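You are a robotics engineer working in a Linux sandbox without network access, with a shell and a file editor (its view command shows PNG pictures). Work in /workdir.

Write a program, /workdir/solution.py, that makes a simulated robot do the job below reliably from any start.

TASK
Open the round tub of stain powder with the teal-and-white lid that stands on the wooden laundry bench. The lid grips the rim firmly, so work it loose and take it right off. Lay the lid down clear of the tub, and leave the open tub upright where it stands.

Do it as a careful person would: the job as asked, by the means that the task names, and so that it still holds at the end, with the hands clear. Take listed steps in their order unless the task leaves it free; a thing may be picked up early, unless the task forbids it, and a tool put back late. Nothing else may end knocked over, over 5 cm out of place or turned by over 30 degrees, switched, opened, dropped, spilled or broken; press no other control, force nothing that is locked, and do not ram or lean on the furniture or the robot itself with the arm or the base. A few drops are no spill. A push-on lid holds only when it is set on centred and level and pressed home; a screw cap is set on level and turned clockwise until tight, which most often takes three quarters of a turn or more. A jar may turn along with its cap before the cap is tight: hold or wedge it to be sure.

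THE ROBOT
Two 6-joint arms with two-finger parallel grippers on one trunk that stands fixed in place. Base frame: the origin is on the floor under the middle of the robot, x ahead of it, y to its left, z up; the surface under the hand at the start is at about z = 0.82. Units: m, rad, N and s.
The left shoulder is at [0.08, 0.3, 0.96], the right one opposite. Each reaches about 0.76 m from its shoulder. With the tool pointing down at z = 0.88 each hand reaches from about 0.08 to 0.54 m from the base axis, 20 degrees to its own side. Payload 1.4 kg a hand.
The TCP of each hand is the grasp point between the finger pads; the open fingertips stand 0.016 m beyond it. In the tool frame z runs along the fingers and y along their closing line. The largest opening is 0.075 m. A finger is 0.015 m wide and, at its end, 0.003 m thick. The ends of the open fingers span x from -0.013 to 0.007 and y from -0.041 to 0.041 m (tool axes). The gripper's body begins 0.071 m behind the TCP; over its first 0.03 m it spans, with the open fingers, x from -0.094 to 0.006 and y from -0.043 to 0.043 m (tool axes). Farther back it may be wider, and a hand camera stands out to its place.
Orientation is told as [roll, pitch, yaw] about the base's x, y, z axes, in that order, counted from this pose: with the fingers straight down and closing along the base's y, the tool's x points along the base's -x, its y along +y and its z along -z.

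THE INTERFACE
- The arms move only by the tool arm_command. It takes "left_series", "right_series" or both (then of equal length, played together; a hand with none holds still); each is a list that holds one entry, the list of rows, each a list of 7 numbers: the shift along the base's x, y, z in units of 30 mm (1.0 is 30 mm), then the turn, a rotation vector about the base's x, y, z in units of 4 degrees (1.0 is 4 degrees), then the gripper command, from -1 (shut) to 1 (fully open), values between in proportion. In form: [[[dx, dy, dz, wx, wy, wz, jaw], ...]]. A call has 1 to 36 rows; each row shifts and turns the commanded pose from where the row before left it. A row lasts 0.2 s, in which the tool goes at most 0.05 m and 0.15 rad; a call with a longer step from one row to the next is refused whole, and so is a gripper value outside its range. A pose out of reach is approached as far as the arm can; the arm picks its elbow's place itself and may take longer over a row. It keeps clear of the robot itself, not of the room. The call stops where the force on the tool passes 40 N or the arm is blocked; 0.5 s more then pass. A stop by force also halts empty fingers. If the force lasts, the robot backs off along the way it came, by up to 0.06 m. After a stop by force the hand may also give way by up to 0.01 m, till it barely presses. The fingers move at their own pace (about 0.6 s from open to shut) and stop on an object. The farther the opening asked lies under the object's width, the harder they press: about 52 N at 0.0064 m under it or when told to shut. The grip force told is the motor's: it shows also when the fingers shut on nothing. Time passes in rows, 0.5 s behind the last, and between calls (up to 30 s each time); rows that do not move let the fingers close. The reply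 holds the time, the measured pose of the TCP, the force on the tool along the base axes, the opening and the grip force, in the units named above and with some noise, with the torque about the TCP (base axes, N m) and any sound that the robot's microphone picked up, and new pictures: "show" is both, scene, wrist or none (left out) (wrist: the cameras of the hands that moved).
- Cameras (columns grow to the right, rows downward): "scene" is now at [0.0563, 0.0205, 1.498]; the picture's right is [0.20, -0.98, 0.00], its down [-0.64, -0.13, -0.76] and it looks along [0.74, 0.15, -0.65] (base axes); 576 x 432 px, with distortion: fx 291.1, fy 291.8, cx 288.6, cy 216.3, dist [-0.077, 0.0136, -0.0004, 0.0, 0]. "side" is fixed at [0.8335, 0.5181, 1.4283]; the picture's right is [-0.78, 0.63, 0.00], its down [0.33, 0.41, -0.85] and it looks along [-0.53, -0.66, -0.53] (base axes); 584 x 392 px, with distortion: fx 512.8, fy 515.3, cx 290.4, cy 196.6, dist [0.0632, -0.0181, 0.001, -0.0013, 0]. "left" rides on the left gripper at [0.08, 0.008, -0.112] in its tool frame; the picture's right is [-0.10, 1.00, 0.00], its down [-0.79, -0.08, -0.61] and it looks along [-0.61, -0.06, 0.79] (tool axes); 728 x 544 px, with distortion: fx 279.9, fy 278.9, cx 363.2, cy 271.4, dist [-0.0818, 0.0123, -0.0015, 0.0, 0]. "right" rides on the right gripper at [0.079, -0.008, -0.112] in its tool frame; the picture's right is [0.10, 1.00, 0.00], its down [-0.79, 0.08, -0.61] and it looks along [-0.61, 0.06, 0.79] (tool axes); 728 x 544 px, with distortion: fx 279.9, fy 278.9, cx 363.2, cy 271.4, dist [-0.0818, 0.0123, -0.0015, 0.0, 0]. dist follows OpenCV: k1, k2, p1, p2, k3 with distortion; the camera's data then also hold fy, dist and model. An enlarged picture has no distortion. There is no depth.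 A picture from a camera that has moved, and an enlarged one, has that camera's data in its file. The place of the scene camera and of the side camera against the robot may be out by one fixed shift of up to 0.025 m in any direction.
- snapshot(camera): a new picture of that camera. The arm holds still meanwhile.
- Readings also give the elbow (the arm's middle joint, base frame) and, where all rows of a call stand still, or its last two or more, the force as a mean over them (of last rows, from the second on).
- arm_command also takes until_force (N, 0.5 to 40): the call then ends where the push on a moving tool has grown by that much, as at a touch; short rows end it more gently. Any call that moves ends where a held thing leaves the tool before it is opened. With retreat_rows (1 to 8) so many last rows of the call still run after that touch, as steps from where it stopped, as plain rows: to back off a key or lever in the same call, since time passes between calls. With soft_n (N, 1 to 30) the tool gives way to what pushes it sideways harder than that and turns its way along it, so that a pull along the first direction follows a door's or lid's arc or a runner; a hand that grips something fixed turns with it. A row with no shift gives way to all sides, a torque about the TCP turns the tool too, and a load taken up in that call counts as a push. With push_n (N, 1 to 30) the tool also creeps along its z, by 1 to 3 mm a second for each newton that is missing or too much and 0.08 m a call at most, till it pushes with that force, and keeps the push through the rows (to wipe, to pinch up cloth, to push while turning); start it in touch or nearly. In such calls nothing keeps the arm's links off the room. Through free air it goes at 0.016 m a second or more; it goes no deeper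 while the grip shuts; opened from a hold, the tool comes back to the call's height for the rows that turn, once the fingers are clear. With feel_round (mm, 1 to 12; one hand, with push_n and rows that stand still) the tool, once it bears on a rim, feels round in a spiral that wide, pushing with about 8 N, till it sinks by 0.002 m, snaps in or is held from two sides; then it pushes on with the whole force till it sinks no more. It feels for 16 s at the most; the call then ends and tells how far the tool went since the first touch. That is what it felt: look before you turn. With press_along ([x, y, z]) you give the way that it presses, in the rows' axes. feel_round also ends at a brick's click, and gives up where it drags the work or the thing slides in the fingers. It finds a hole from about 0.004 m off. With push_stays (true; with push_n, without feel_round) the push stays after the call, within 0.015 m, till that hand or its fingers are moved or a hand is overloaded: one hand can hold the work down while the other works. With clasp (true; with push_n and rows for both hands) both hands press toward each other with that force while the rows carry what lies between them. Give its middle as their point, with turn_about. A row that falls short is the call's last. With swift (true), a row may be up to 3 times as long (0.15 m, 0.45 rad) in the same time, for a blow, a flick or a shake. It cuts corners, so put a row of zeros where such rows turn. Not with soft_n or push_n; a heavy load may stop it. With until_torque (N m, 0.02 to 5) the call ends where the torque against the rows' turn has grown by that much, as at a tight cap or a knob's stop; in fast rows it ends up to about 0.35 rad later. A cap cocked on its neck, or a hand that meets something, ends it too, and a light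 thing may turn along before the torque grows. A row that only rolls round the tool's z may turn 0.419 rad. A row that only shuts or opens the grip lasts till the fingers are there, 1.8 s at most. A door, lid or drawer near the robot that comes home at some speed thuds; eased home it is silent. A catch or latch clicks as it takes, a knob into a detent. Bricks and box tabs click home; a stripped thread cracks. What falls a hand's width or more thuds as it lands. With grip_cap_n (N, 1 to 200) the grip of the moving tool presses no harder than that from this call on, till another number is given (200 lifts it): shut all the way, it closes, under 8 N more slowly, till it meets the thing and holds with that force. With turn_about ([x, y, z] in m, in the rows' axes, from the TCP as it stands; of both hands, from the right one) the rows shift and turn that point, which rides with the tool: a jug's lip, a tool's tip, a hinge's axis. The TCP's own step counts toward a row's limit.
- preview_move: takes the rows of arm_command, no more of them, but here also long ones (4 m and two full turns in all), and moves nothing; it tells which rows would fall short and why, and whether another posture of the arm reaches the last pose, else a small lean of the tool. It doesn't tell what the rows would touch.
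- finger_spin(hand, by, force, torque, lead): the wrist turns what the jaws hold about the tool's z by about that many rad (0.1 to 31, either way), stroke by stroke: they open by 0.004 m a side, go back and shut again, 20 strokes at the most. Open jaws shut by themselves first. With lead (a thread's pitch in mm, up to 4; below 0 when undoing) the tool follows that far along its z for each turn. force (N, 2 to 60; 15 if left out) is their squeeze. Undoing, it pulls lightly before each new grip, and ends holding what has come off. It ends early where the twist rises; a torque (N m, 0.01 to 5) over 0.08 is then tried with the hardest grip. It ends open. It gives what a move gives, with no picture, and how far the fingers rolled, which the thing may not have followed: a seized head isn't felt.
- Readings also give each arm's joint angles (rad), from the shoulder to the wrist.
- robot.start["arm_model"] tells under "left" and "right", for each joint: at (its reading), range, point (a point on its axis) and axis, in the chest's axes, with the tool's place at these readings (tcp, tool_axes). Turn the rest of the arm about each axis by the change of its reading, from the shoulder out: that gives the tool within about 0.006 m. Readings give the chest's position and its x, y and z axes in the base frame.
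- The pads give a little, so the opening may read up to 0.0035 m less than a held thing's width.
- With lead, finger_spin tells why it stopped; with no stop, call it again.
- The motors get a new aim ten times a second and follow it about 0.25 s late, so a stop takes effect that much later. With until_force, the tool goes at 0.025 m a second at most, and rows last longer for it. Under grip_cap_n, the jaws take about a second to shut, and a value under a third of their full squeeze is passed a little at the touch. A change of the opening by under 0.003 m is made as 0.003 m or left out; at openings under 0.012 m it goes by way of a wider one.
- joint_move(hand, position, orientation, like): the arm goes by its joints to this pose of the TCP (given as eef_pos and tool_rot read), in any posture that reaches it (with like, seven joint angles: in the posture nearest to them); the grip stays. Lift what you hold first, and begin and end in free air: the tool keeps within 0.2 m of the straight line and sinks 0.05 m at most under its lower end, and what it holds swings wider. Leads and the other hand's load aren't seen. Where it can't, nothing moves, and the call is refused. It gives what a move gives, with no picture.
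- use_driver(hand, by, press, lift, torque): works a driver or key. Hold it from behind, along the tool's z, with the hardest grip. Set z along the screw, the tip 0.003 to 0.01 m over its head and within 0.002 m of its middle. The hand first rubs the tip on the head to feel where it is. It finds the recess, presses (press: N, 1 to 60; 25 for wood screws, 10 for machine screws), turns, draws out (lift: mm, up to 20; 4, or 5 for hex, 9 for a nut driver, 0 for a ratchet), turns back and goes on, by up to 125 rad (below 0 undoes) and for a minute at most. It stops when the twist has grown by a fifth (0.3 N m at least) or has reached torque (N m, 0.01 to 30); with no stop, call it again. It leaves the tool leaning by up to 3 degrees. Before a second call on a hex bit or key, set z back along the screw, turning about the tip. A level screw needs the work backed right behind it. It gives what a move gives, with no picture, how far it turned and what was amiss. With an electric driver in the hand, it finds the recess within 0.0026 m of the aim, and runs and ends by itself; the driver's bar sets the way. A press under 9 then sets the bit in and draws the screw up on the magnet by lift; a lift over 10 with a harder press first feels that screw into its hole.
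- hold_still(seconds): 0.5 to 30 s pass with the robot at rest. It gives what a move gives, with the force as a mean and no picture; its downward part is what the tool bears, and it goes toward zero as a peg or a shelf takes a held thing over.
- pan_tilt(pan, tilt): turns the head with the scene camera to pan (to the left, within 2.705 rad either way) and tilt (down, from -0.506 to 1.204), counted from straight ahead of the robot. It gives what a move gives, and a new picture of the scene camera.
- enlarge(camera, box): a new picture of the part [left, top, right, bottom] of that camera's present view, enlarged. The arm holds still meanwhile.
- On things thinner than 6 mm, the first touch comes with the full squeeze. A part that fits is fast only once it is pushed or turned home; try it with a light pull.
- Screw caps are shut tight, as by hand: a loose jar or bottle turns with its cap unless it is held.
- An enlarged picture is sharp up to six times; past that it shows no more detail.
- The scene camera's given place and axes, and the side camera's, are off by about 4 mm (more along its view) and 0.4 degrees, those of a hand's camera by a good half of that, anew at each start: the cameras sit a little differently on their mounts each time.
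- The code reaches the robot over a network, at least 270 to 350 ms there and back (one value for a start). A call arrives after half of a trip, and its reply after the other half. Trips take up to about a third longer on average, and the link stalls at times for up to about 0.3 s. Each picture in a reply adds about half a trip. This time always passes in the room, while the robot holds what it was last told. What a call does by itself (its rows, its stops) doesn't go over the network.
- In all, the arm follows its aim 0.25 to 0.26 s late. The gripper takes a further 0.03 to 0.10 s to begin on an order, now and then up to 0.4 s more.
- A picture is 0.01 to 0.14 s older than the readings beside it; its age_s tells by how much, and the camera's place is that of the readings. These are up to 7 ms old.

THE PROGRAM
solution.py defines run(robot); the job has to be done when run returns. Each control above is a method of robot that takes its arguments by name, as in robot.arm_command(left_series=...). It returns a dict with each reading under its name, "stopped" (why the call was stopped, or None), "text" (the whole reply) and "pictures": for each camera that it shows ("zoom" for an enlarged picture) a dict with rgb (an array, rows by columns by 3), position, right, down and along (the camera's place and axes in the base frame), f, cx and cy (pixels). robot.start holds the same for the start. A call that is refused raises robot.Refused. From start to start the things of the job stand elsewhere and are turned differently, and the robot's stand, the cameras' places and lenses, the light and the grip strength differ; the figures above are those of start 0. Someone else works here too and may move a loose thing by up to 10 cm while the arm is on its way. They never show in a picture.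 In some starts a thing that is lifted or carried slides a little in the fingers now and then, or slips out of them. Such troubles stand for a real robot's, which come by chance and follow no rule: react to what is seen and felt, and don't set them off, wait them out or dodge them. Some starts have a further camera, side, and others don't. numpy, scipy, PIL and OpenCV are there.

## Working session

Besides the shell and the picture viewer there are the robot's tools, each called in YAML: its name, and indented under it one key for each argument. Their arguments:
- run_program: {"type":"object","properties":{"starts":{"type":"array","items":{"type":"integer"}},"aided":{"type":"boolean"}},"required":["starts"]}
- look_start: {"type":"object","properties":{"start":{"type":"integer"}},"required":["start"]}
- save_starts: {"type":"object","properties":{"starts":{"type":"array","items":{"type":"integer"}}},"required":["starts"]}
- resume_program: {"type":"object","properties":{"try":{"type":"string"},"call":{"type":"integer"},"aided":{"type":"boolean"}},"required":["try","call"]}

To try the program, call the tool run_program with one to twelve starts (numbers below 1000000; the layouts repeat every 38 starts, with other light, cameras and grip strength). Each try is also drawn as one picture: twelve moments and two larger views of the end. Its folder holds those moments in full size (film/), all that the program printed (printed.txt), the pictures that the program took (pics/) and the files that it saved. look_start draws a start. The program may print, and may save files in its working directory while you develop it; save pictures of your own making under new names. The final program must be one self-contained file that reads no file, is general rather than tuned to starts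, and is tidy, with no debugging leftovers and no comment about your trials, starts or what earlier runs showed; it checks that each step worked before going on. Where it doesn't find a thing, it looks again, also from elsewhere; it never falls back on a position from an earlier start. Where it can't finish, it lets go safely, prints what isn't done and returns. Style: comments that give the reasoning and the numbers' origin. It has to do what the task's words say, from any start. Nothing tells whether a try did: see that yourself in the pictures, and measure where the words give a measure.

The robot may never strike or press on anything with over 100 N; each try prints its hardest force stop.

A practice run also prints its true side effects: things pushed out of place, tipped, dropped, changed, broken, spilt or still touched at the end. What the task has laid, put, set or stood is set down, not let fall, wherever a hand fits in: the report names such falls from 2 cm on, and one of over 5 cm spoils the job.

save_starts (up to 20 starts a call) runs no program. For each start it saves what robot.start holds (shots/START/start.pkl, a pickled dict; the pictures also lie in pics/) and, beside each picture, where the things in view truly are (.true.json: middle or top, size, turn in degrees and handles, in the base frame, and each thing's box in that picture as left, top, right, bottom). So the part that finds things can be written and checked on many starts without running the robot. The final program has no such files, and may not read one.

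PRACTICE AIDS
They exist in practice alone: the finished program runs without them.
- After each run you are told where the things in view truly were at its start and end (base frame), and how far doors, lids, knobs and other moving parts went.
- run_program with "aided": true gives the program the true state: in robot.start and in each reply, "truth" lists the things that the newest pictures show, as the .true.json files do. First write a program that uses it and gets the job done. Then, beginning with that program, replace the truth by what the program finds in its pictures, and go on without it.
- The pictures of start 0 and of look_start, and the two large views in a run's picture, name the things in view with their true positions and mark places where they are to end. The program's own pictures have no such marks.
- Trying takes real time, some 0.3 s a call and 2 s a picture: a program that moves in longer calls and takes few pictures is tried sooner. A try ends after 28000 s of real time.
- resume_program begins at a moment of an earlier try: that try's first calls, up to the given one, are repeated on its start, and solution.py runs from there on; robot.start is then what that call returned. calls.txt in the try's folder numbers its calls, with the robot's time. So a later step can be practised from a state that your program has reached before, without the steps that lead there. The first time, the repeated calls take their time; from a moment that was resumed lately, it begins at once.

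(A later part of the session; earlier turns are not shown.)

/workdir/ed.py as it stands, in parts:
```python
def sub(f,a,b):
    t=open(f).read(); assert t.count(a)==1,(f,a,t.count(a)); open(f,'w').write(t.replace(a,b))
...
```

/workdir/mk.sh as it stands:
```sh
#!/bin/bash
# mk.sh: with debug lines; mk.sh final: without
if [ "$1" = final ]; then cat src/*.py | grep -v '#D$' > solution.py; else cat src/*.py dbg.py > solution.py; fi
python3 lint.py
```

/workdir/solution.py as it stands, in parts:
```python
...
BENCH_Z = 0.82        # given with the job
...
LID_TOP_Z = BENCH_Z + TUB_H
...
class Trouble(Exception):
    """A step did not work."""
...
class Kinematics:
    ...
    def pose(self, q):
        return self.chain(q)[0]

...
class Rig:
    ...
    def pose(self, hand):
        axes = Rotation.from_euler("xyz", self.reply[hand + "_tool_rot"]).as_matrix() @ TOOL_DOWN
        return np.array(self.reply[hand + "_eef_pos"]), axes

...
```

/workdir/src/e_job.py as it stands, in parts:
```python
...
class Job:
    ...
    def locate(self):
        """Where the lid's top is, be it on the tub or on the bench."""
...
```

```bash
cd /workdir && sed -n 380,700p solution.py
```

```text
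def with_layers(pic):
    """The picture with what is read from it: `teal`, the label's `dark` foot, and `shades`, in
    which an edge is as strong in shadow as in light."""
    blurred = cv2.GaussianBlur(pic["rgb"], (0, 0), 1.0)
    # The label's foot mirrors the bench and is dull green; shadow on wood is as dark, but red.
    red, green = blurred[..., 0], blurred[..., 1]
    dark = np.clip((90 - red) / 40, 0, 1) * np.clip((green / (red + 5) - 0.72) / 0.15, 0, 1)
    return {**pic, "teal": tealness(blurred), "dark": dark,
            "shades": cv2.GaussianBlur(np.log(pic["rgb"] + 15), (0, 0), 0.8)}


def colour_score(pic, top, axis, lid, changes=np.zeros((1, 5))):
    """How well the colours bear out this tub after each change (shift and tilt)."""
    axes, camera = around(pic, top, axis)
    ends = np.array([-1, 1]) * np.arccos(LID_R / camera[0])
    front = np.linspace(-0.75, 0.75, 9) * ends[1]
    skirt, band, strip = LID_H / 2, (LID_H + LABEL_TOP) / 2, LABEL_TOP + 0.003
    clues = [("teal", circle(LID_R, skirt, front), lid),
             ("teal", circle(WALL_R_TOP, strip, front), 1.0),
             ("teal", circle(WALL_R_TOP, band, front), -1.0),
             ("teal", circle(LID_R + 0.003, skirt, ends), -1.0),
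             ("teal", circle(WALL_R_TOP + 0.003, strip, ends), -1.0),
             ("dark", circle(WALL_R_FOOT, LABEL_FOOT - 0.004, front), 0.7),
             ("dark", circle(WALL_R_FOOT + 0.004, TUB_H + 0.004, front), -0.7)]
    shift, tilt = changes[:, None, :3], changes[:, None, 3:] @ np.eye(3)[:2]
    return sum(weight * sample(pic[layer], project(
        pic, top + (points + shift + np.cross(tilt, points)) @ axes.T)).mean(1)
        for layer, points, weight in clues)


def search_tub(pic, top, axis, reach, lid):
    """Guesses (top, axis) for the tub within `reach` of `top`: random poses are rated by their
    colours, and the best are scattered ever less widely. Every round gives some, as the last
    ones may all have taken the tub's shadow for its foot."""
    axes = around(pic, top, axis)[0]
    spread = np.array([reach, reach, 0.03, 2 * tilt_doubt(lid), 2 * tilt_doubt(lid)])
    changes, guesses = RANDOM.uniform(-1, 1, (20000, 5)) * spread, [np.zeros(5)]
    for share in (0.2, 0.14, 0.1, 0.07, 0.05, 0.03, 0):
        best = changes[np.argsort(-colour_score(pic, top, axis, lid, changes))[:150]]
        changes = np.tile(best, (20, 1)) + RANDOM.normal(size=(3000, 5)) * spread * share
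        changes[:150] = best
        guesses.extend(best[RANDOM.integers(0, 40, 3)])
    return [(top + axes @ guess[:3], turn(axes[:, :2] @ guess[3:]) @ axis) for guess in guesses]


def ring_edge(camera, radius, depth, light_side):
    """Edge model of a ring's near half, between teal, which has next to no red, and white."""
    angles = np.linspace(-0.85, 0.85, 25) * np.arccos(radius / camera[0])
    return circle(radius, depth, angles), circle(1, 0, angles + np.pi / 2), light_side * UP, RED


def side_edge(camera, radii, depths, colour):
    """Edge model of the outline, left and right."""
    angles = np.array([[-1], [1]]) * np.arccos(np.mean(radii) / camera[0])
    points = circle(radii, depths, angles).reshape(-1, 3)
    return points, UP, unit(points * LEVEL), colour


def tub_edges(camera):
    """The label's upper and lower edge, the wall's outline, the lid's lower edge and its outline.
    For each point: which edge, the place, the tangent, a way across, the colour that rises so."""
    depths = np.linspace(LABEL_TOP + 0.003, LABEL_FOOT - 0.003, 18)
    edges = [ring_edge(camera, wall_radius(LABEL_TOP), LABEL_TOP, 1),
             ring_edge(camera, wall_radius(LABEL_FOOT), LABEL_FOOT, -1),
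             side_edge(camera, wall_radius(depths), depths, ANY_COLOUR),
             # From below, the lid's dark underside reaches in to the wall.
             ring_edge(camera, LID_R if -camera[2] < LID_H else LIP_R, LID_H, -1),
             side_edge(camera, LID_R, np.linspace(0.002, 0.007, 18), RED_OVER_GREEN)]
    kind = np.repeat(range(len(edges)), [len(edge[0]) for edge in edges])
    return kind, *np.hstack([np.broadcast_arrays(*edge) for edge in edges])


def find_edges(pic, points, tangents, across, colours, span):
    """For each model point: its pixel, the edge's normal, the way along that to the strongest
    step within `span` pixels, whether the point is in view, and whether there is such a step."""
    pixels = project(pic, points)
    normals = unit((project(pic, points + 1e-3 * tangents) - pixels)[:, ::-1] * [1, -1] + 1e-9)
    normals[((project(pic, points + 1e-3 * across) - pixels) * normals).sum(1) < 0] *= -1
    ways = np.arange(-span - 1.5, span + 1.6, 0.5)
    lines = pixels[:, None] + ways[:, None] * normals[:, None]
    profile = sample(pic["shades"], lines)
    rise = profile[:, 4:] - profile[:, :-4]
    # An outline may be a step of any colour, except toward teal: that is the label's print.
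    outline = np.linalg.norm(rise, axis=-1) + 6 * np.minimum(rise @ RED_OVER_GREEN + 0.01, 0)
    strength = np.where(colours.any(1, keepdims=True), (rise * colours[:, None]).sum(-1), outline)
    rows, peak = np.arange(len(points)), strength[:, 1:-1].argmax(1) + 1
    before, at, after = (strength[rows, peak + i] for i in (-1, 0, 1))
    offsets = ways[peak + 2] + 0.25 * (after - before) / np.maximum(2 * at - before - after, 1e-6)
    in_view = sample(pic["clear"], lines).min(1) > 0.99
    found = in_view & (at > 0.06) & (at >= before) & (at >= after)
    return pixels, normals, offsets, in_view, found


def fit_tub(pic, top, axis, spans, lid):
    """Shift and tilt the tub until its edges lie on the picture's. Also returns, for each edge,
    the share of its points that agree. The lid's lower edge is only rated: loose, it is higher."""
    prior, moved = 1 / np.repeat([0.02, tilt_doubt(lid)], [3, 2]), np.zeros(5)
    for span in spans:
        axes, camera = around(pic, top, axis)
        kind, *vectors, colours = tub_edges(camera)
        arms, tangents, across = vectors @ axes.T
        pixels, normals, offsets, in_view, found = find_edges(
            pic, top + arms, tangents, across, colours, span)
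        found &= (kind < 3) | (lid == LID_ON)
        motions = [*np.eye(3), np.cross(axes[:, 0], arms), np.cross(axes[:, 1], arms)]
        slopes = np.stack([((project(pic, top + arms + 1e-4 * motion) - pixels) * normals).sum(1)
                           for motion in motions], 1) / 1e-4
        step, used = np.zeros(5), found & (kind != 3)
        for scale in (span, span / 2, span / 4, span / 4):          # Cauchy weights
            weight = used / np.sqrt(1 + ((offsets - slopes @ step) / scale) ** 2) / 1.5
            step = np.linalg.lstsq(np.vstack([slopes * weight[:, None], np.diag(prior)]),
                                   np.r_[offsets * weight, -prior * moved], rcond=None)[0]
        moved += step
        top, axis = top + step[:3], turn(axes[:, :2] @ step[3:]) @ axis
    # Outlines are blurred and a loose lid sits higher: more leeway (pixels) than for the print.
    agrees = found & (np.abs(offsets) < np.array([1.2, 1.2, 2.2, 3.0, 2.2])[kind])
    counted = np.maximum(np.bincount(kind, in_view), np.bincount(kind) / 3)
    return top, axis, np.bincount(kind, agrees) / counted


def find_tub(pic, top, axis, reach, lid):
    """The tub (middle of the seated lid's top, axis) within `reach` of this guess in a hand's
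    picture, or None. `lid` is LID_ON, LID_AJAR or LID_OFF."""
    if np.linalg.norm(np.cross(pic["position"] - top, axis)) < 2 * LID_R:
        return None
    pic, fits = with_layers(pic), []
    for guess in search_tub(pic, top, axis, reach, lid):
        # Wide spans (pixels) pull in a poor guess; narrow ones keep a good one off nearby print.
        for spans in ((8, 6, 4, 3), (4, 3, 3)):
            *tub, shares = fit_tub(pic, *guess, spans, lid)
            # The tub scores 3.3 or more, a chance fit 3.1 or less. Less will do for a fit that
            # is within 2 cm of where the tub is expected.
            score = shares[:3].sum() + colour_score(pic, *tub, lid)[0] / 2
            if score > 2.5 + 0.65 * min(1.0, np.linalg.norm(tub[0] - top) / 0.02) ** 2:
                fits.append((score + shares[3:].sum() / 2, tub))
    if not fits:
        return None
    return fit_tub(pic, *max(fits, key=lambda fit: fit[0])[1], (3, 3), lid)[:2]


# ---- Where the hands go ------------------------------------------------------------------------
# Poses are relative to the middle of the lid's top until placed() puts them on the tub as seen.
# Depths are counted down from there.
PRY_DEPTH = 0.024     # of the lower tip: the shut jaws clear the lip by 8 mm
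PRY_GAP = 0.001
LEAN_DEG = 6          # nose-up against the tub: the wall's taper and a margin
SQUEEZES = (16, 23, 29)     # a push fit takes 5 to 25 N to pull off, half of that at one side
PINCH_DEPTH = 0.02    # of the open lower tip: 8 mm under the lip
PINCH_DIP_DEG = 11    # about the slant of a lid whose near edge is over the rim
OVER_RIM = 0.009      # the lower finger thickens by about this over the length that slides in
PINCH_REACH = 0.02    # inside the rim: the lid's edge then lies in the middle of the pads
PROP_DEPTH = 0.028    # about opposite the prier's tip, and clear of the lid
PROP_DIP_DEG = 15     # keeps the camera, which hangs under this hand, 5 cm over the bench
PROP_POINT = np.array([-0.004, 0.0, TIP_Z])      # between the fingertips' upper corners
CARRY_HEIGHT = TUB_H + 0.09                # the slanting lid's far edge hangs up to 75 mm lower
VEE_POSTURE = np.array([0.1, 0.5, 1.9, -0.5, 0.7, -0.3])     # seeds for the joint angles
PRY_POSTURE = np.array([0.3, 0.9, 1.7, -1.2, 0.5, 1.6])
JOINT_ROOM = np.array([0.2, 0.2, 0.3, 0.15, 0.3, 0.15])      # wanted from each joint's end

# Where the lid is laid, counted from the tub, and the heading of the hand that lays it.
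Place = namedtuple("Place", "offset azimuth_deg dip_deg")


def inward(hand, azimuth_deg, dip_deg=0.0):
    """A heading counted from straight ahead toward this hand's other side."""
    return heading(-SIDE[hand] * azimuth_deg, dip_deg)


def placed(pose, tub):
    top, axis = tub
    tilt = turn(np.cross(UP, axis))
    return top + tilt @ pose[0], tilt @ pose[1]


def vee_pose(hand, azimuth_deg, back, dip_deg=PROP_DIP_DEG, on_lid=False):
    """The open fingers side by side, their tips `back` short of the wall or the lid's edge."""
    depth, radius = (0.006, LID_R) if on_lid else (PROP_DEPTH, wall_radius(PROP_DEPTH))
    level = inward(hand, azimuth_deg)
    axes = axes_from(inward(hand, azimuth_deg, dip_deg), np.cross(UP, level))
    chord = np.sqrt(radius ** 2 - (MAX_GAP / 2) ** 2)
    return -level * (chord + back) - UP * depth - axes @ PROP_POINT, axes


def lower_tip(hand, gap):
    """In tool axes, the end of the finger that is below in the prying attitude."""
    return np.array([0.0, SIDE[hand] * (gap / 2 + 0.0015), TIP_Z])


def upright_jaws(hand, azimuth_deg, dip_deg):
    """Tool axes with one finger above the other and the camera on the robot's side."""
    return axes_from(inward(hand, azimuth_deg, dip_deg), -SIDE[hand] * UP)


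def pry_pose(hand, azimuth_deg, dip_deg, back, depth=PRY_DEPTH, gap=PRY_GAP):
    """Upright jaws that point at the tub's axis, the lower tip `back` from the wall."""
    axes = upright_jaws(hand, azimuth_deg, dip_deg)
    tip = -inward(hand, azimuth_deg) * (wall_radius(depth) + back) - UP * depth
    return tip - axes @ lower_tip(hand, gap), axes


def strain(kin, pose, seed, force=np.zeros(3), at=np.zeros(3)):
    """A cost for holding this pose and pressing from it: 0 in comfort, 10 and more at a joint's
    end. A stretched elbow counts too, as its friction then moves the hand by a centimetre."""
    q, miss = kin.solve(pose, seed)
    cost = 4000 * miss + 8 * max(0.0, 1.1 - q[2])
    for angles in (q, q + kin.wind_up(q, force, at)):
        room = np.minimum(angles - kin.low, kin.high - angles)
        cost += 10 * (np.maximum(0.0, 1 - room / JOINT_ROOM) ** 2).sum()
    return cost


class Stance:
    """Which hand pries, and the headings of both, chosen by what the arms can reach.

    The prying finger holds only end-on: set askew, it slides off. The wrist's limits allow the
    nose-up attitude only at some headings; what it lacks is made up by tilting the tub. The
    prop's V takes a push from up to 47 degrees aside, but the straighter the better."""

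    def __init__(self, kin, tubs):
        options = []
        for prier, prop in (HANDS, HANDS[::-1]):
            for push in range(55, 111, 5):
                force = SQUEEZES[-1] * inward(prier, push)
                pry_cost, dip = min(
                    (dip + LEAN_DEG + strain(
                        kin[prier], placed(pry_pose(prier, push, dip, 0.008), tubs[prier]),
                        PRY_POSTURE, force, lower_tip(prier, PRY_GAP)), dip)
                    for dip in range(-LEAN_DEG, 5, 2))
                prop_cost, azimuth = min(
                    ((skew / 15) ** 2 + strain(
                        kin[prop], placed(vee_pose(prop, 180 - push - skew, 0.008), tubs[prop]),
                        VEE_POSTURE, -force, PROP_POINT), 180 - push - skew)
                    for skew in range(0, 50, 8))
                options.append((pry_cost + prop_cost, prier, prop, push, dip, azimuth))
        _, self.prier, self.prop, self.push_deg, self.dip_deg, self.prop_deg = min(options)
        self.push = inward(self.prier, self.push_deg)
        self.postures = {self.prier: PRY_POSTURE, self.prop: VEE_POSTURE}

    def pry_poses(self, back, depth=PRY_DEPTH):
        return {self.prier: pry_pose(self.prier, self.push_deg, self.dip_deg, back, depth),
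                self.prop: vee_pose(self.prop, self.prop_deg, back)}

    def pinch_poses(self, back):
        """The prier's open jaws astride the lid's edge, and the prop's V behind the lid."""
        pinch = pry_pose(self.prier, self.push_deg, PINCH_DIP_DEG, back, PINCH_DEPTH, MAX_GAP)
        return {self.prier: pinch, self.prop: vee_pose(self.prop, self.prop_deg, back, on_lid=True)}


def park_pose(hand):
    """High and to the side, off the head's lines of sight to the bench."""
    return np.array([0.35, SIDE[hand] * 0.45, 1.08]), vee_pose(hand, 0, 0, 35)[1]


def standoff_pose(kin, hand, top):
    """Pointing at the tub from 9 cm, where the camera sees all of it; as level as is easy."""
    poses = [vee_pose(hand, azimuth, 0.09, dip) for azimuth in (45, 55, 65) for dip in (15, 22, 29)]
    return min(poses, key=lambda pose: strain(kin, placed(pose, (top, UP)), VEE_POSTURE)
               - 8 * pose[1][2, 2])


def lay_pose(hand, tub, place, height):
    """The jaws on the near edge of a lid that lies at `place`, raised by `height`."""
    axes = upright_jaws(hand, place.azimuth_deg, place.dip_deg)
    grip = (TIP_Z + WALL_R_TOP - PINCH_REACH) * -inward(hand, place.azimuth_deg)
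    return placed((grip + UP * (height - TUB_H + LID_H / 2), axes), (tub[0] + place.offset, tub[1]))


def choose_place(kin, hand, tub, true_top, bare):
    """Where to lay the lid, or None: on bare bench on this hand's side, some 7 cm clear of the
    tub. At a dip of 30 degrees or more, the fingertip reaches the bench before the hand's body."""
    room = cv2.distanceTransform(bare.astype(np.uint8), cv2.DIST_L2, 5) * CELL
    offsets = PLAN - true_top[:2]
    score = (np.minimum(room, LID_R + 0.04)
             - 0.2 * np.linalg.norm(offsets - [0, SIDE[hand] * 0.18], axis=-1))
    score[(offsets[..., 1] * SIDE[hand] < 0.16) | (room < LID_R + 0.01)] = -1
    best = np.unravel_index(score.argmax(), score.shape)
    if score[best] < 0:
        return None
    places = [Place(np.r_[offsets[best], 0], azimuth, dip)
              for azimuth in range(10, 71, 15) for dip in (30, 40)]
    return min(places, key=lambda place: abs(place.azimuth_deg - 40) / 15 + place.dip_deg / 3 + sum(
        strain(kin, lay_pose(hand, tub, place, height), PRY_POSTURE)
        for height in (0, CARRY_HEIGHT)))


def choose_push(top, lid):
    """For pushing the lid 6 cm from the tub: where the tips are set on the bench, counted from the
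    tub, and their way. They start in a notch between the two, 3 cm from either; if the bench's
    edge allows, in the nearer notch, so that they push away from that edge."""
    apart = (lid - top) * LEVEL
    aside = np.sqrt((LID_R + 0.03) ** 2 - apart @ apart / 4) * unit(np.cross(apart, UP))
    for tips in sorted((apart / 2 + aside, apart / 2 - aside), key=lambda tips: tips[0]):
        ahead = unit(apart - tips)
        if min(top[0] + tips[0], lid[0] + 0.06 * ahead[0]) > BENCH_NEAR_X:
            return tips, 0.09 * ahead
    raise Trouble("the lid lies against the tub, too near the bench's edge to be pushed away")


# ---- The job -----------------------------------------------------------------------------------
STEPS = 10            # three do the job if nothing goes wrong
CLEAR = LID_R + WALL_R_TOP + 0.025         # from the tub's axis to a lid that lies clear of it
HIGH = 0.12           # over the standoff, a hand and its camera pass above the tub
LINE_UP = 0.013       # a hand's camera may put the tub up to 10 mm too far away
HEAD_VIEWS = ((0.5, 0.9), (-0.5, 0.9), (0.0, 0.6), (0.0, 0.95))      # pan, tilt

# The prier's lower tip: how far under the tub's top and from its axis, and how far nose-up.
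Tip = namedtuple("Tip", "depth radius lean")


class Job:
    def __init__(self, robot):
        self.rig = Rig(robot)
        self.bare = np.zeros(PLAN.shape[:2], bool)      # bench seen bare in any picture
        self.top = None       # the seated lid's top by the head camera
        self.tubs = {}        # the tub by each hand's camera, so in that arm's own readings
        self.standoffs, self.stance, self.place, self.touch = {}, None, None, {}

    # -- Looking
    def head_pictures(self):
        """The head's present view; if more are asked for, others, with the hands out of the way."""
```

```bash
cd /workdir && sed -n 700,1100p solution.py
```

```text
        """The head's present view; if more are asked for, others, with the hands out of the way."""
        yield self.rig.picture("scene")
        self.rig.go({hand: park_pose(hand) for hand in HANDS},
                    postures=dict.fromkeys(HANDS, VEE_POSTURE))
        for view in HEAD_VIEWS:
            yield self.rig.turn_head(*view)

    def survey(self, pic):
        """The lid's top in this picture, or None; also notes the bare bench."""
        heights = [LID_TOP_Z] if self.stance is None else [LID_TOP_Z, BENCH_Z + LID_H]
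        lid = find_lid(pic, heights)
        if lid is not None:
            self.bare |= bare_bench(pic, lid)
        return lid

    def locate(self):
        """Where the lid's top is, be it on the tub or on the bench."""
        for pic in self.head_pictures():
            lid = self.survey(pic)
            if lid is not None:
                return lid
        lid = find_stray_lid(pic, self.top) if self.stance else None
        if lid is None:
            raise Trouble("the lid is not in sight")
        return lid

    def measure(self, hand, reach=0.02, lid=LID_ON):
        """The tub by this hand's camera, or None."""
        for wider in (0, 0.01, 0.02):
            tub = find_tub(self.rig.picture(hand), *self.tubs[hand], reach + wider, lid)
            if tub is not None:
                return tub
        return None

    def sight(self, hands=HANDS, reach=0.02, lid=LID_ON):
        for hand in hands:
            tub = self.measure(hand, reach, lid)
            if tub is None:
                raise Trouble(f"the {hand} camera does not see the tub standing where it was")
            self.tubs[hand] = tub

    def gauge(self, lid=LID_ON):
        """The prier's lower tip against the tub, by that hand's camera."""
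        hand = self.stance.prier
        self.sight([hand], lid=lid)
        (top, axis), (tcp, axes) = self.tubs[hand], self.rig.pose(hand)
        tip = tcp + axes @ lower_tip(hand, self.rig.gap(hand)) - top
        return Tip(-tip @ axis, np.linalg.norm(np.cross(tip, axis)), np.arcsin(axes[:, 2] @ axis))

    def holds_lid(self):
        """The lid's 10 mm edge reads up to 3.5 mm less between the pads."""
        return (self.stance is not None and self.rig.opening[self.stance.prier] == 0
                and self.rig.gap(self.stance.prier) > 0.004)

    # -- Closing in
    def on_tub(self, poses):
        return {hand: placed(pose, self.tubs[hand]) for hand, pose in poses.items()}

    def go(self, poses, gaps=None, **options):
        self.rig.go(self.on_tub(poses), gaps, **options)

    def withdraw(self):
        """Ease off, back away on the level, and rise until the tips are 5 cm above the tub."""
        rig = self.rig
        if self.tubs:
            rig.relax(*HANDS)
            rig.shift({hand: 0.04 * unit((rig.pose(hand)[0] - self.tubs[hand][0]) * LEVEL)
                       for hand in HANDS}, step=0.008)
        rig.shift({hand: max(0.0, LID_TOP_Z + 0.05 - rig.pose(hand)[0][2]) * UP for hand in HANDS})

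    def approach(self, top):
        """From above to 5 cm beside the tub, looking on the way, as it may have been moved."""
        rig = self.rig
        for _ in range(4):
            self.standoffs = {hand: standoff_pose(rig.kin[hand], hand, top) for hand in HANDS}
            rig.go({hand: placed(pose, (top + HIGH * UP, UP))
                    for hand, pose in self.standoffs.items()},
                   dict.fromkeys(HANDS, MAX_GAP), postures=dict.fromkeys(HANDS, VEE_POSTURE))
            aimed_at, top = top, self.locate()
            if np.linalg.norm(top - aimed_at) < 0.015:
                break
        self.top, self.tubs = top, dict.fromkeys(HANDS, (top, UP))
        self.go(self.standoffs)
        self.sight(reach=0.045)
        stance = self.stance = Stance(rig.kin, self.tubs)
        self.go(stance.pry_poses(0.05), {stance.prier: PRY_GAP}, postures=stance.postures)
        self.sight(reach=0.025)

    def seat(self, poses, watchers):
        """Line both hands up, by the cameras of the `watchers`, and bring them into touch with
        the tub; `poses` gives their poses so far short of it."""
        self.go(poses(LINE_UP), step=0.008)
        for back in (LINE_UP, 0.0):
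            self.sight(watchers)
            self.rig.trim(self.on_tub(poses(back)))
        self.touch = dict(self.rig.aim)

    def press(self, squeeze, gap=PRY_GAP, opened=0.0, tilt=0.0, rest=1):
        """Squeeze the tub between the hands by winding up the joints' springs. The prier's jaws
        are `opened` from `gap` about their lower tip; `tilt` leans the tub toward the prop."""
        rig, stance, aims = self.rig, self.stance, {}
        for hand, q in self.touch.items():
            tcp, axes = rig.kin[hand].pose(q)
            shift = tilt * (TUB_H - PRY_DEPTH) * stance.push
            if hand == stance.prier:
                # A tilted tub hangs on this finger with about half of its 5 N.
                at = lower_tip(hand, gap + opened)
                force = squeeze * stance.push + min(2.3, 60 * tilt) * UP
                shift += tilt * (WALL_R_TOP + WALL_R_FOOT) * UP + axes @ (lower_tip(hand, gap) - at)
            else:
                # Bearing down a little keeps the tub's foot from sliding.
                at, force = PROP_POINT, -squeeze * (stance.push + 0.15 * UP)
            q = rig.solve(hand, (tcp + shift, axes), q)
            aims[hand] = q + rig.kin[hand].wind_up(q, force, at)
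        rig.move(aims, {stance.prier: gap + opened}, 0.012, rest)

    # -- The lid
    def pry(self, squeeze):
        """Work the lid loose, and tell whether it is. Friction at the lower tip bears half of
        the squeeze; where that is too little, the tip slides down the wall."""
        rig, stance = self.rig, self.stance
        self.seat(stance.pry_poses, HANDS)
        self.press(squeeze / 3)
        self.press(squeeze)
        tilt = 0.0
        for _ in range(4):
            tip = self.gauge()
            lack = np.radians(LEAN_DEG) - tip.lean
            if lack < 0.025:
                break
            tilt = min(tilt + lack, 0.22)
            self.press(squeeze, tilt=tilt, rest=2)
        # The upper finger meets the lip at an opening of about depth - 15 mm. Small steps lift
        # the popped lid too little to unseat its skirt; the jaws may skip steps under 3 mm.
        rig.heard = ""
        for opened in np.arange(0.004, np.clip(tip.depth, 0.02, 0.035), 0.004):
            self.press(squeeze, opened=opened, tilt=tilt, rest=3)
            if "pop" in rig.heard:
                break
        # Without a pop, a lower tip that kept its place shows that the lid was loose already.
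        loose = "pop" in rig.heard or self.gauge(LID_AJAR).depth < tip.depth + 0.003
        # The jaws shut before the hand moves, or the upper finger would drag the lid askew.
        self.press(squeeze, tilt=tilt, rest=3)
        for share in (1, 1 / 3, 0):
            self.press(share * squeeze)
        self.go(stance.pry_poses(0.03, PRY_DEPTH + 0.008), step=0.008)
        self.sight(reach=0.025)
        return loose

    def pick_place(self):
        """Choose the lid's place by where the tub stands now, if the hands do not hide that."""
        top, hand = find_lid(self.rig.picture("scene"), [LID_TOP_Z]), self.stance.prier
        if top is not None:
            self.top = top
        self.place = choose_place(self.rig.kin[hand], hand, self.tubs[hand], self.top, self.bare)
        if self.place is None:
            raise Trouble("there is no bare place for the lid")

    def slide_in(self):
        """From under the lip, raise the lower tip over the rim and slide it in under the lid."""
        rig, hand, push = self.rig, self.stance.prier, self.stance.push
        wall = self.gauge(LID_AJAR)
        if wall.depth < LID_H + 0.001:
            raise Trouble("the finger is not under the lid's lip")
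        # The jaws do the raising, being far more exact than the arm. The hand gives way by as
        # much as its dip and the wall's taper bring the tip nearer.
        gap = max(MAX_GAP - 2 * (wall.depth + OVER_RIM), 0.016)
        give = wall.depth * np.sin(np.radians(PINCH_DIP_DEG + TAPER_DEG))
        rig.inch(hand, -give * push, {hand: gap}, 0.002)
        slid = 0.0
        for _ in range(5):
            tip = self.gauge(LID_AJAR)
            if tip.depth > 0.7 * LID_H:
                raise Trouble("the tub rises along with the lid")
            inside = np.clip(wall.radius - tip.radius, 0, slid)
            if inside > 0.6 * PINCH_REACH or slid > 1.5 * PINCH_REACH:
                return
            way = PINCH_REACH - inside if tip.depth < -0.003 else 0.0     # else it meets the rim
            rig.inch(hand, way * push + (tip.depth + OVER_RIM) * UP)
            slid += way
        raise Trouble("the finger does not get in over the rim")

    def pinch(self):
        """Take the loose lid by its edge.

        The lip overhangs by under 4 mm, too little for a safe grip. So the lower finger raises
        the edge over the rim and slides in under it, while the prop keeps the lid from giving
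        way. The prop also centres a lid that sits askew."""
        rig, stance, hand = self.rig, self.stance, self.stance.prier
        self.go(stance.pinch_poses(0.03), {hand: MAX_GAP}, step=0.008)
        self.sight([hand], 0.025)
        self.seat(stance.pinch_poses, [hand])       # the raised prop cannot see the tub's foot
        # A bare touch: under a press, friction would lift the tub along with the rising finger.
        self.press(5, MAX_GAP)
        rig.relax(*HANDS)
        under_lip = rig.aim[hand]
        try:
            self.slide_in()
        except Trouble:
            rig.move({hand: under_lip}, step=0.004)     # lets down what the finger has raised
            rig.move({}, {hand: MAX_GAP}, rest=3)
            raise
        rig.relax(*HANDS)
        self.go({stance.prop: stance.pinch_poses(0.03)[stance.prop]}, step=0.008)
        rig.move({}, {hand: 0.0}, rest=4)

    def lift(self):
        """Lift the lid, and see that the tub stays behind."""
        rig, hand = self.rig, self.stance.prier
        if not self.holds_lid():
            raise Trouble("the jaws missed the lid")
        pinched = rig.aim[hand]
        rig.shift({hand: 0.035 * UP}, step=0.008)
        tub = self.measure(hand, lid=LID_OFF)
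        # A lid that is still on the tub has its edge level with the tub's top.
        if tub is None or (rig.pose(hand)[0] - tub[0]) @ tub[1] < 0.02:
            rig.move({hand: pinched}, step=0.008)
            rig.relax(hand)
            rig.move({}, {hand: 0.03}, rest=3)
            raise Trouble("the lid did not come off the tub")

    def sink(self, hand, free=None):
        """Lower the hand until it trails by 10 mm more than in `free` air: a touch of 3 N.
        Returns that lag in free air, which is steady after 2 cm of way."""
        rig = self.rig
        if free is None:
            rig.shift({hand: -0.02 * UP}, step=0.004)
            free = rig.lag(hand)
        for _ in np.arange(rig.pose(hand)[0][2], BENCH_Z - 0.06, -0.008):
            rig.shift({hand: -0.008 * UP}, step=0.004)
            if rig.lag(hand) - free > 0.01:
                return free
        raise Trouble("the hand does not feel the bench")

    def set_down(self):
        """Set the lid's far edge on the bench, let the near one down on the open lower finger
        and draw that out from under it."""
        rig, hand = self.rig, self.stance.prier
        free = self.sink(hand)
        rig.relax(hand)
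        rig.move({}, {hand: 0.042}, rest=3)             # room for the lid to swing level
        self.sink(hand, free)
        ahead = unit(rig.pose(hand)[1][:, 2] * LEVEL)
        rig.shift({hand: -0.065 * ahead + 0.02 * UP}, step=0.006)

    def lay(self):
        """Carry the lid to its place and set it down."""
        rig, hand = self.rig, self.stance.prier
        slant = 2 * LID_R * np.sin(np.radians(self.place.dip_deg))
        rig.shift({hand: 0.03 * UP})
        for height in (CARRY_HEIGHT, slant + 0.05):
            rig.go({hand: lay_pose(hand, self.tubs[hand], self.place, height)},
                   step=0.02, postures={hand: PRY_POSTURE})
        self.set_down()

    def push_away(self, lid):
        """Push a lid that has fallen against the tub clear of it, with the shut fingertips."""
        tips, way = choose_push(self.top, lid)
        hand = "left" if tips[1] > 0 else "right"
        axes = upright_jaws(hand, np.clip(np.degrees(np.arccos(-unit(tips)[0])), 20, 70), 50)
        for height in (CARRY_HEIGHT, 0.07):
            self.go({hand: (tips + (height - TUB_H) * UP - TIP_Z * axes[:, 2], axes)},
                    {hand: PRY_GAP}, postures={hand: PRY_POSTURE})
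        self.sink(hand)
        self.rig.shift({hand: way + 0.008 * UP}, step=0.006)    # the rise only eases the touch
        self.rig.shift({hand: 0.05 * UP})

    # -- The whole job
    def take_off(self, lid):
        self.approach(lid)
        if not any(self.pry(squeeze) for squeeze in SQUEEZES):
            raise Trouble("the lid does not come loose")
        self.pick_place()
        self.pinch()
        self.lift()

    def inspect(self):
        """See from the side that the open tub stands upright in its place."""
        prop = self.stance.prop
        self.go({prop: self.standoffs[prop]}, {prop: MAX_GAP}, postures={prop: VEE_POSTURE})
        self.sight([prop], 0.03, LID_OFF)
        self.withdraw()

    def step(self):
        """Do what the things' state calls for next. True once the job is done."""
        if self.holds_lid():
            self.lay()
            return False
        if self.top is None:
            self.survey(self.rig.picture("scene"))      # raised, the hands hide other parts
        self.withdraw()
        lid = self.locate()
        if lid[2] == LID_TOP_Z:
            self.take_off(lid)
        elif np.linalg.norm((lid - self.top)[:2]) < CLEAR:
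            self.push_away(lid)
        else:
            self.inspect()
            return True
        return False

    def let_go(self):
        """Set a lid that is still held on whatever is below it, and take the hands away."""
        if self.holds_lid():
            self.set_down()
        self.withdraw()


def run(robot):
    job = Job(robot)
    for _ in range(STEPS):
        try:
            if job.step():
                print("Done: the open tub stands upright and its lid lies clear of it.")
                return
        except (Trouble, robot.Refused) as trouble:
            print(f"A step did not work: {trouble}.")
    try:
        job.let_go()
    except (Trouble, robot.Refused) as trouble:
        print(f"The hands could not be taken clear: {trouble}.")
    print("Not done: the lid has not been laid down clear of the open, upright tub.")
```

```bash
cd /workdir && cat ed.py && grep -n "aimed_at\|np.arange(rig.pose" src/e_job.py && python3 - <<'E'
from ed import *
sub(J, """            aimed_at, top = top, self.locate()
""", """            aimed_at, top = top, self.locate()
            if top[2] != LID_TOP_Z:
                raise Trouble("the lid is no longer on the tub")
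""")
sub(J, """        for _ in np.arange(rig.pose(hand)[0][2], BENCH_Z - 0.06, -0.008):
""", """        way = rig.pose(hand)[0][2] - BENCH_Z + 0.06     # with room for the lag and misreading
        for _ in range(int(np.ceil(way / 0.008))):
""")
E
./mk.sh final && wc -l solution.py && grep -n "#D\|dbg" solution.py; cp solution.py solution_final_a.py
```

```text
def sub(f,a,b):
    t=open(f).read(); assert t.count(a)==1,(f,a,t.count(a)); open(f,'w').write(t.replace(a,b))
def cut(f,a,b,new):
    t=open(f).read(); assert t.count(a)==1,(f,a,t.count(a)); i=t.index(a); j=t.index(b,i); open(f,'w').write(t[:i]+new+t[j:])
A,B,C1,C2,D,J=('src/'+n+'.py' for n in 'a_base b_rig c1_scene c2_fit d_plan e_job'.split())
105:            aimed_at, top = top, self.locate()
106:            if np.linalg.norm(top - aimed_at) < 0.015:
270:        for _ in np.arange(rig.pose(hand)[0][2], BENCH_Z - 0.06, -0.008):
1024 solution.py
```

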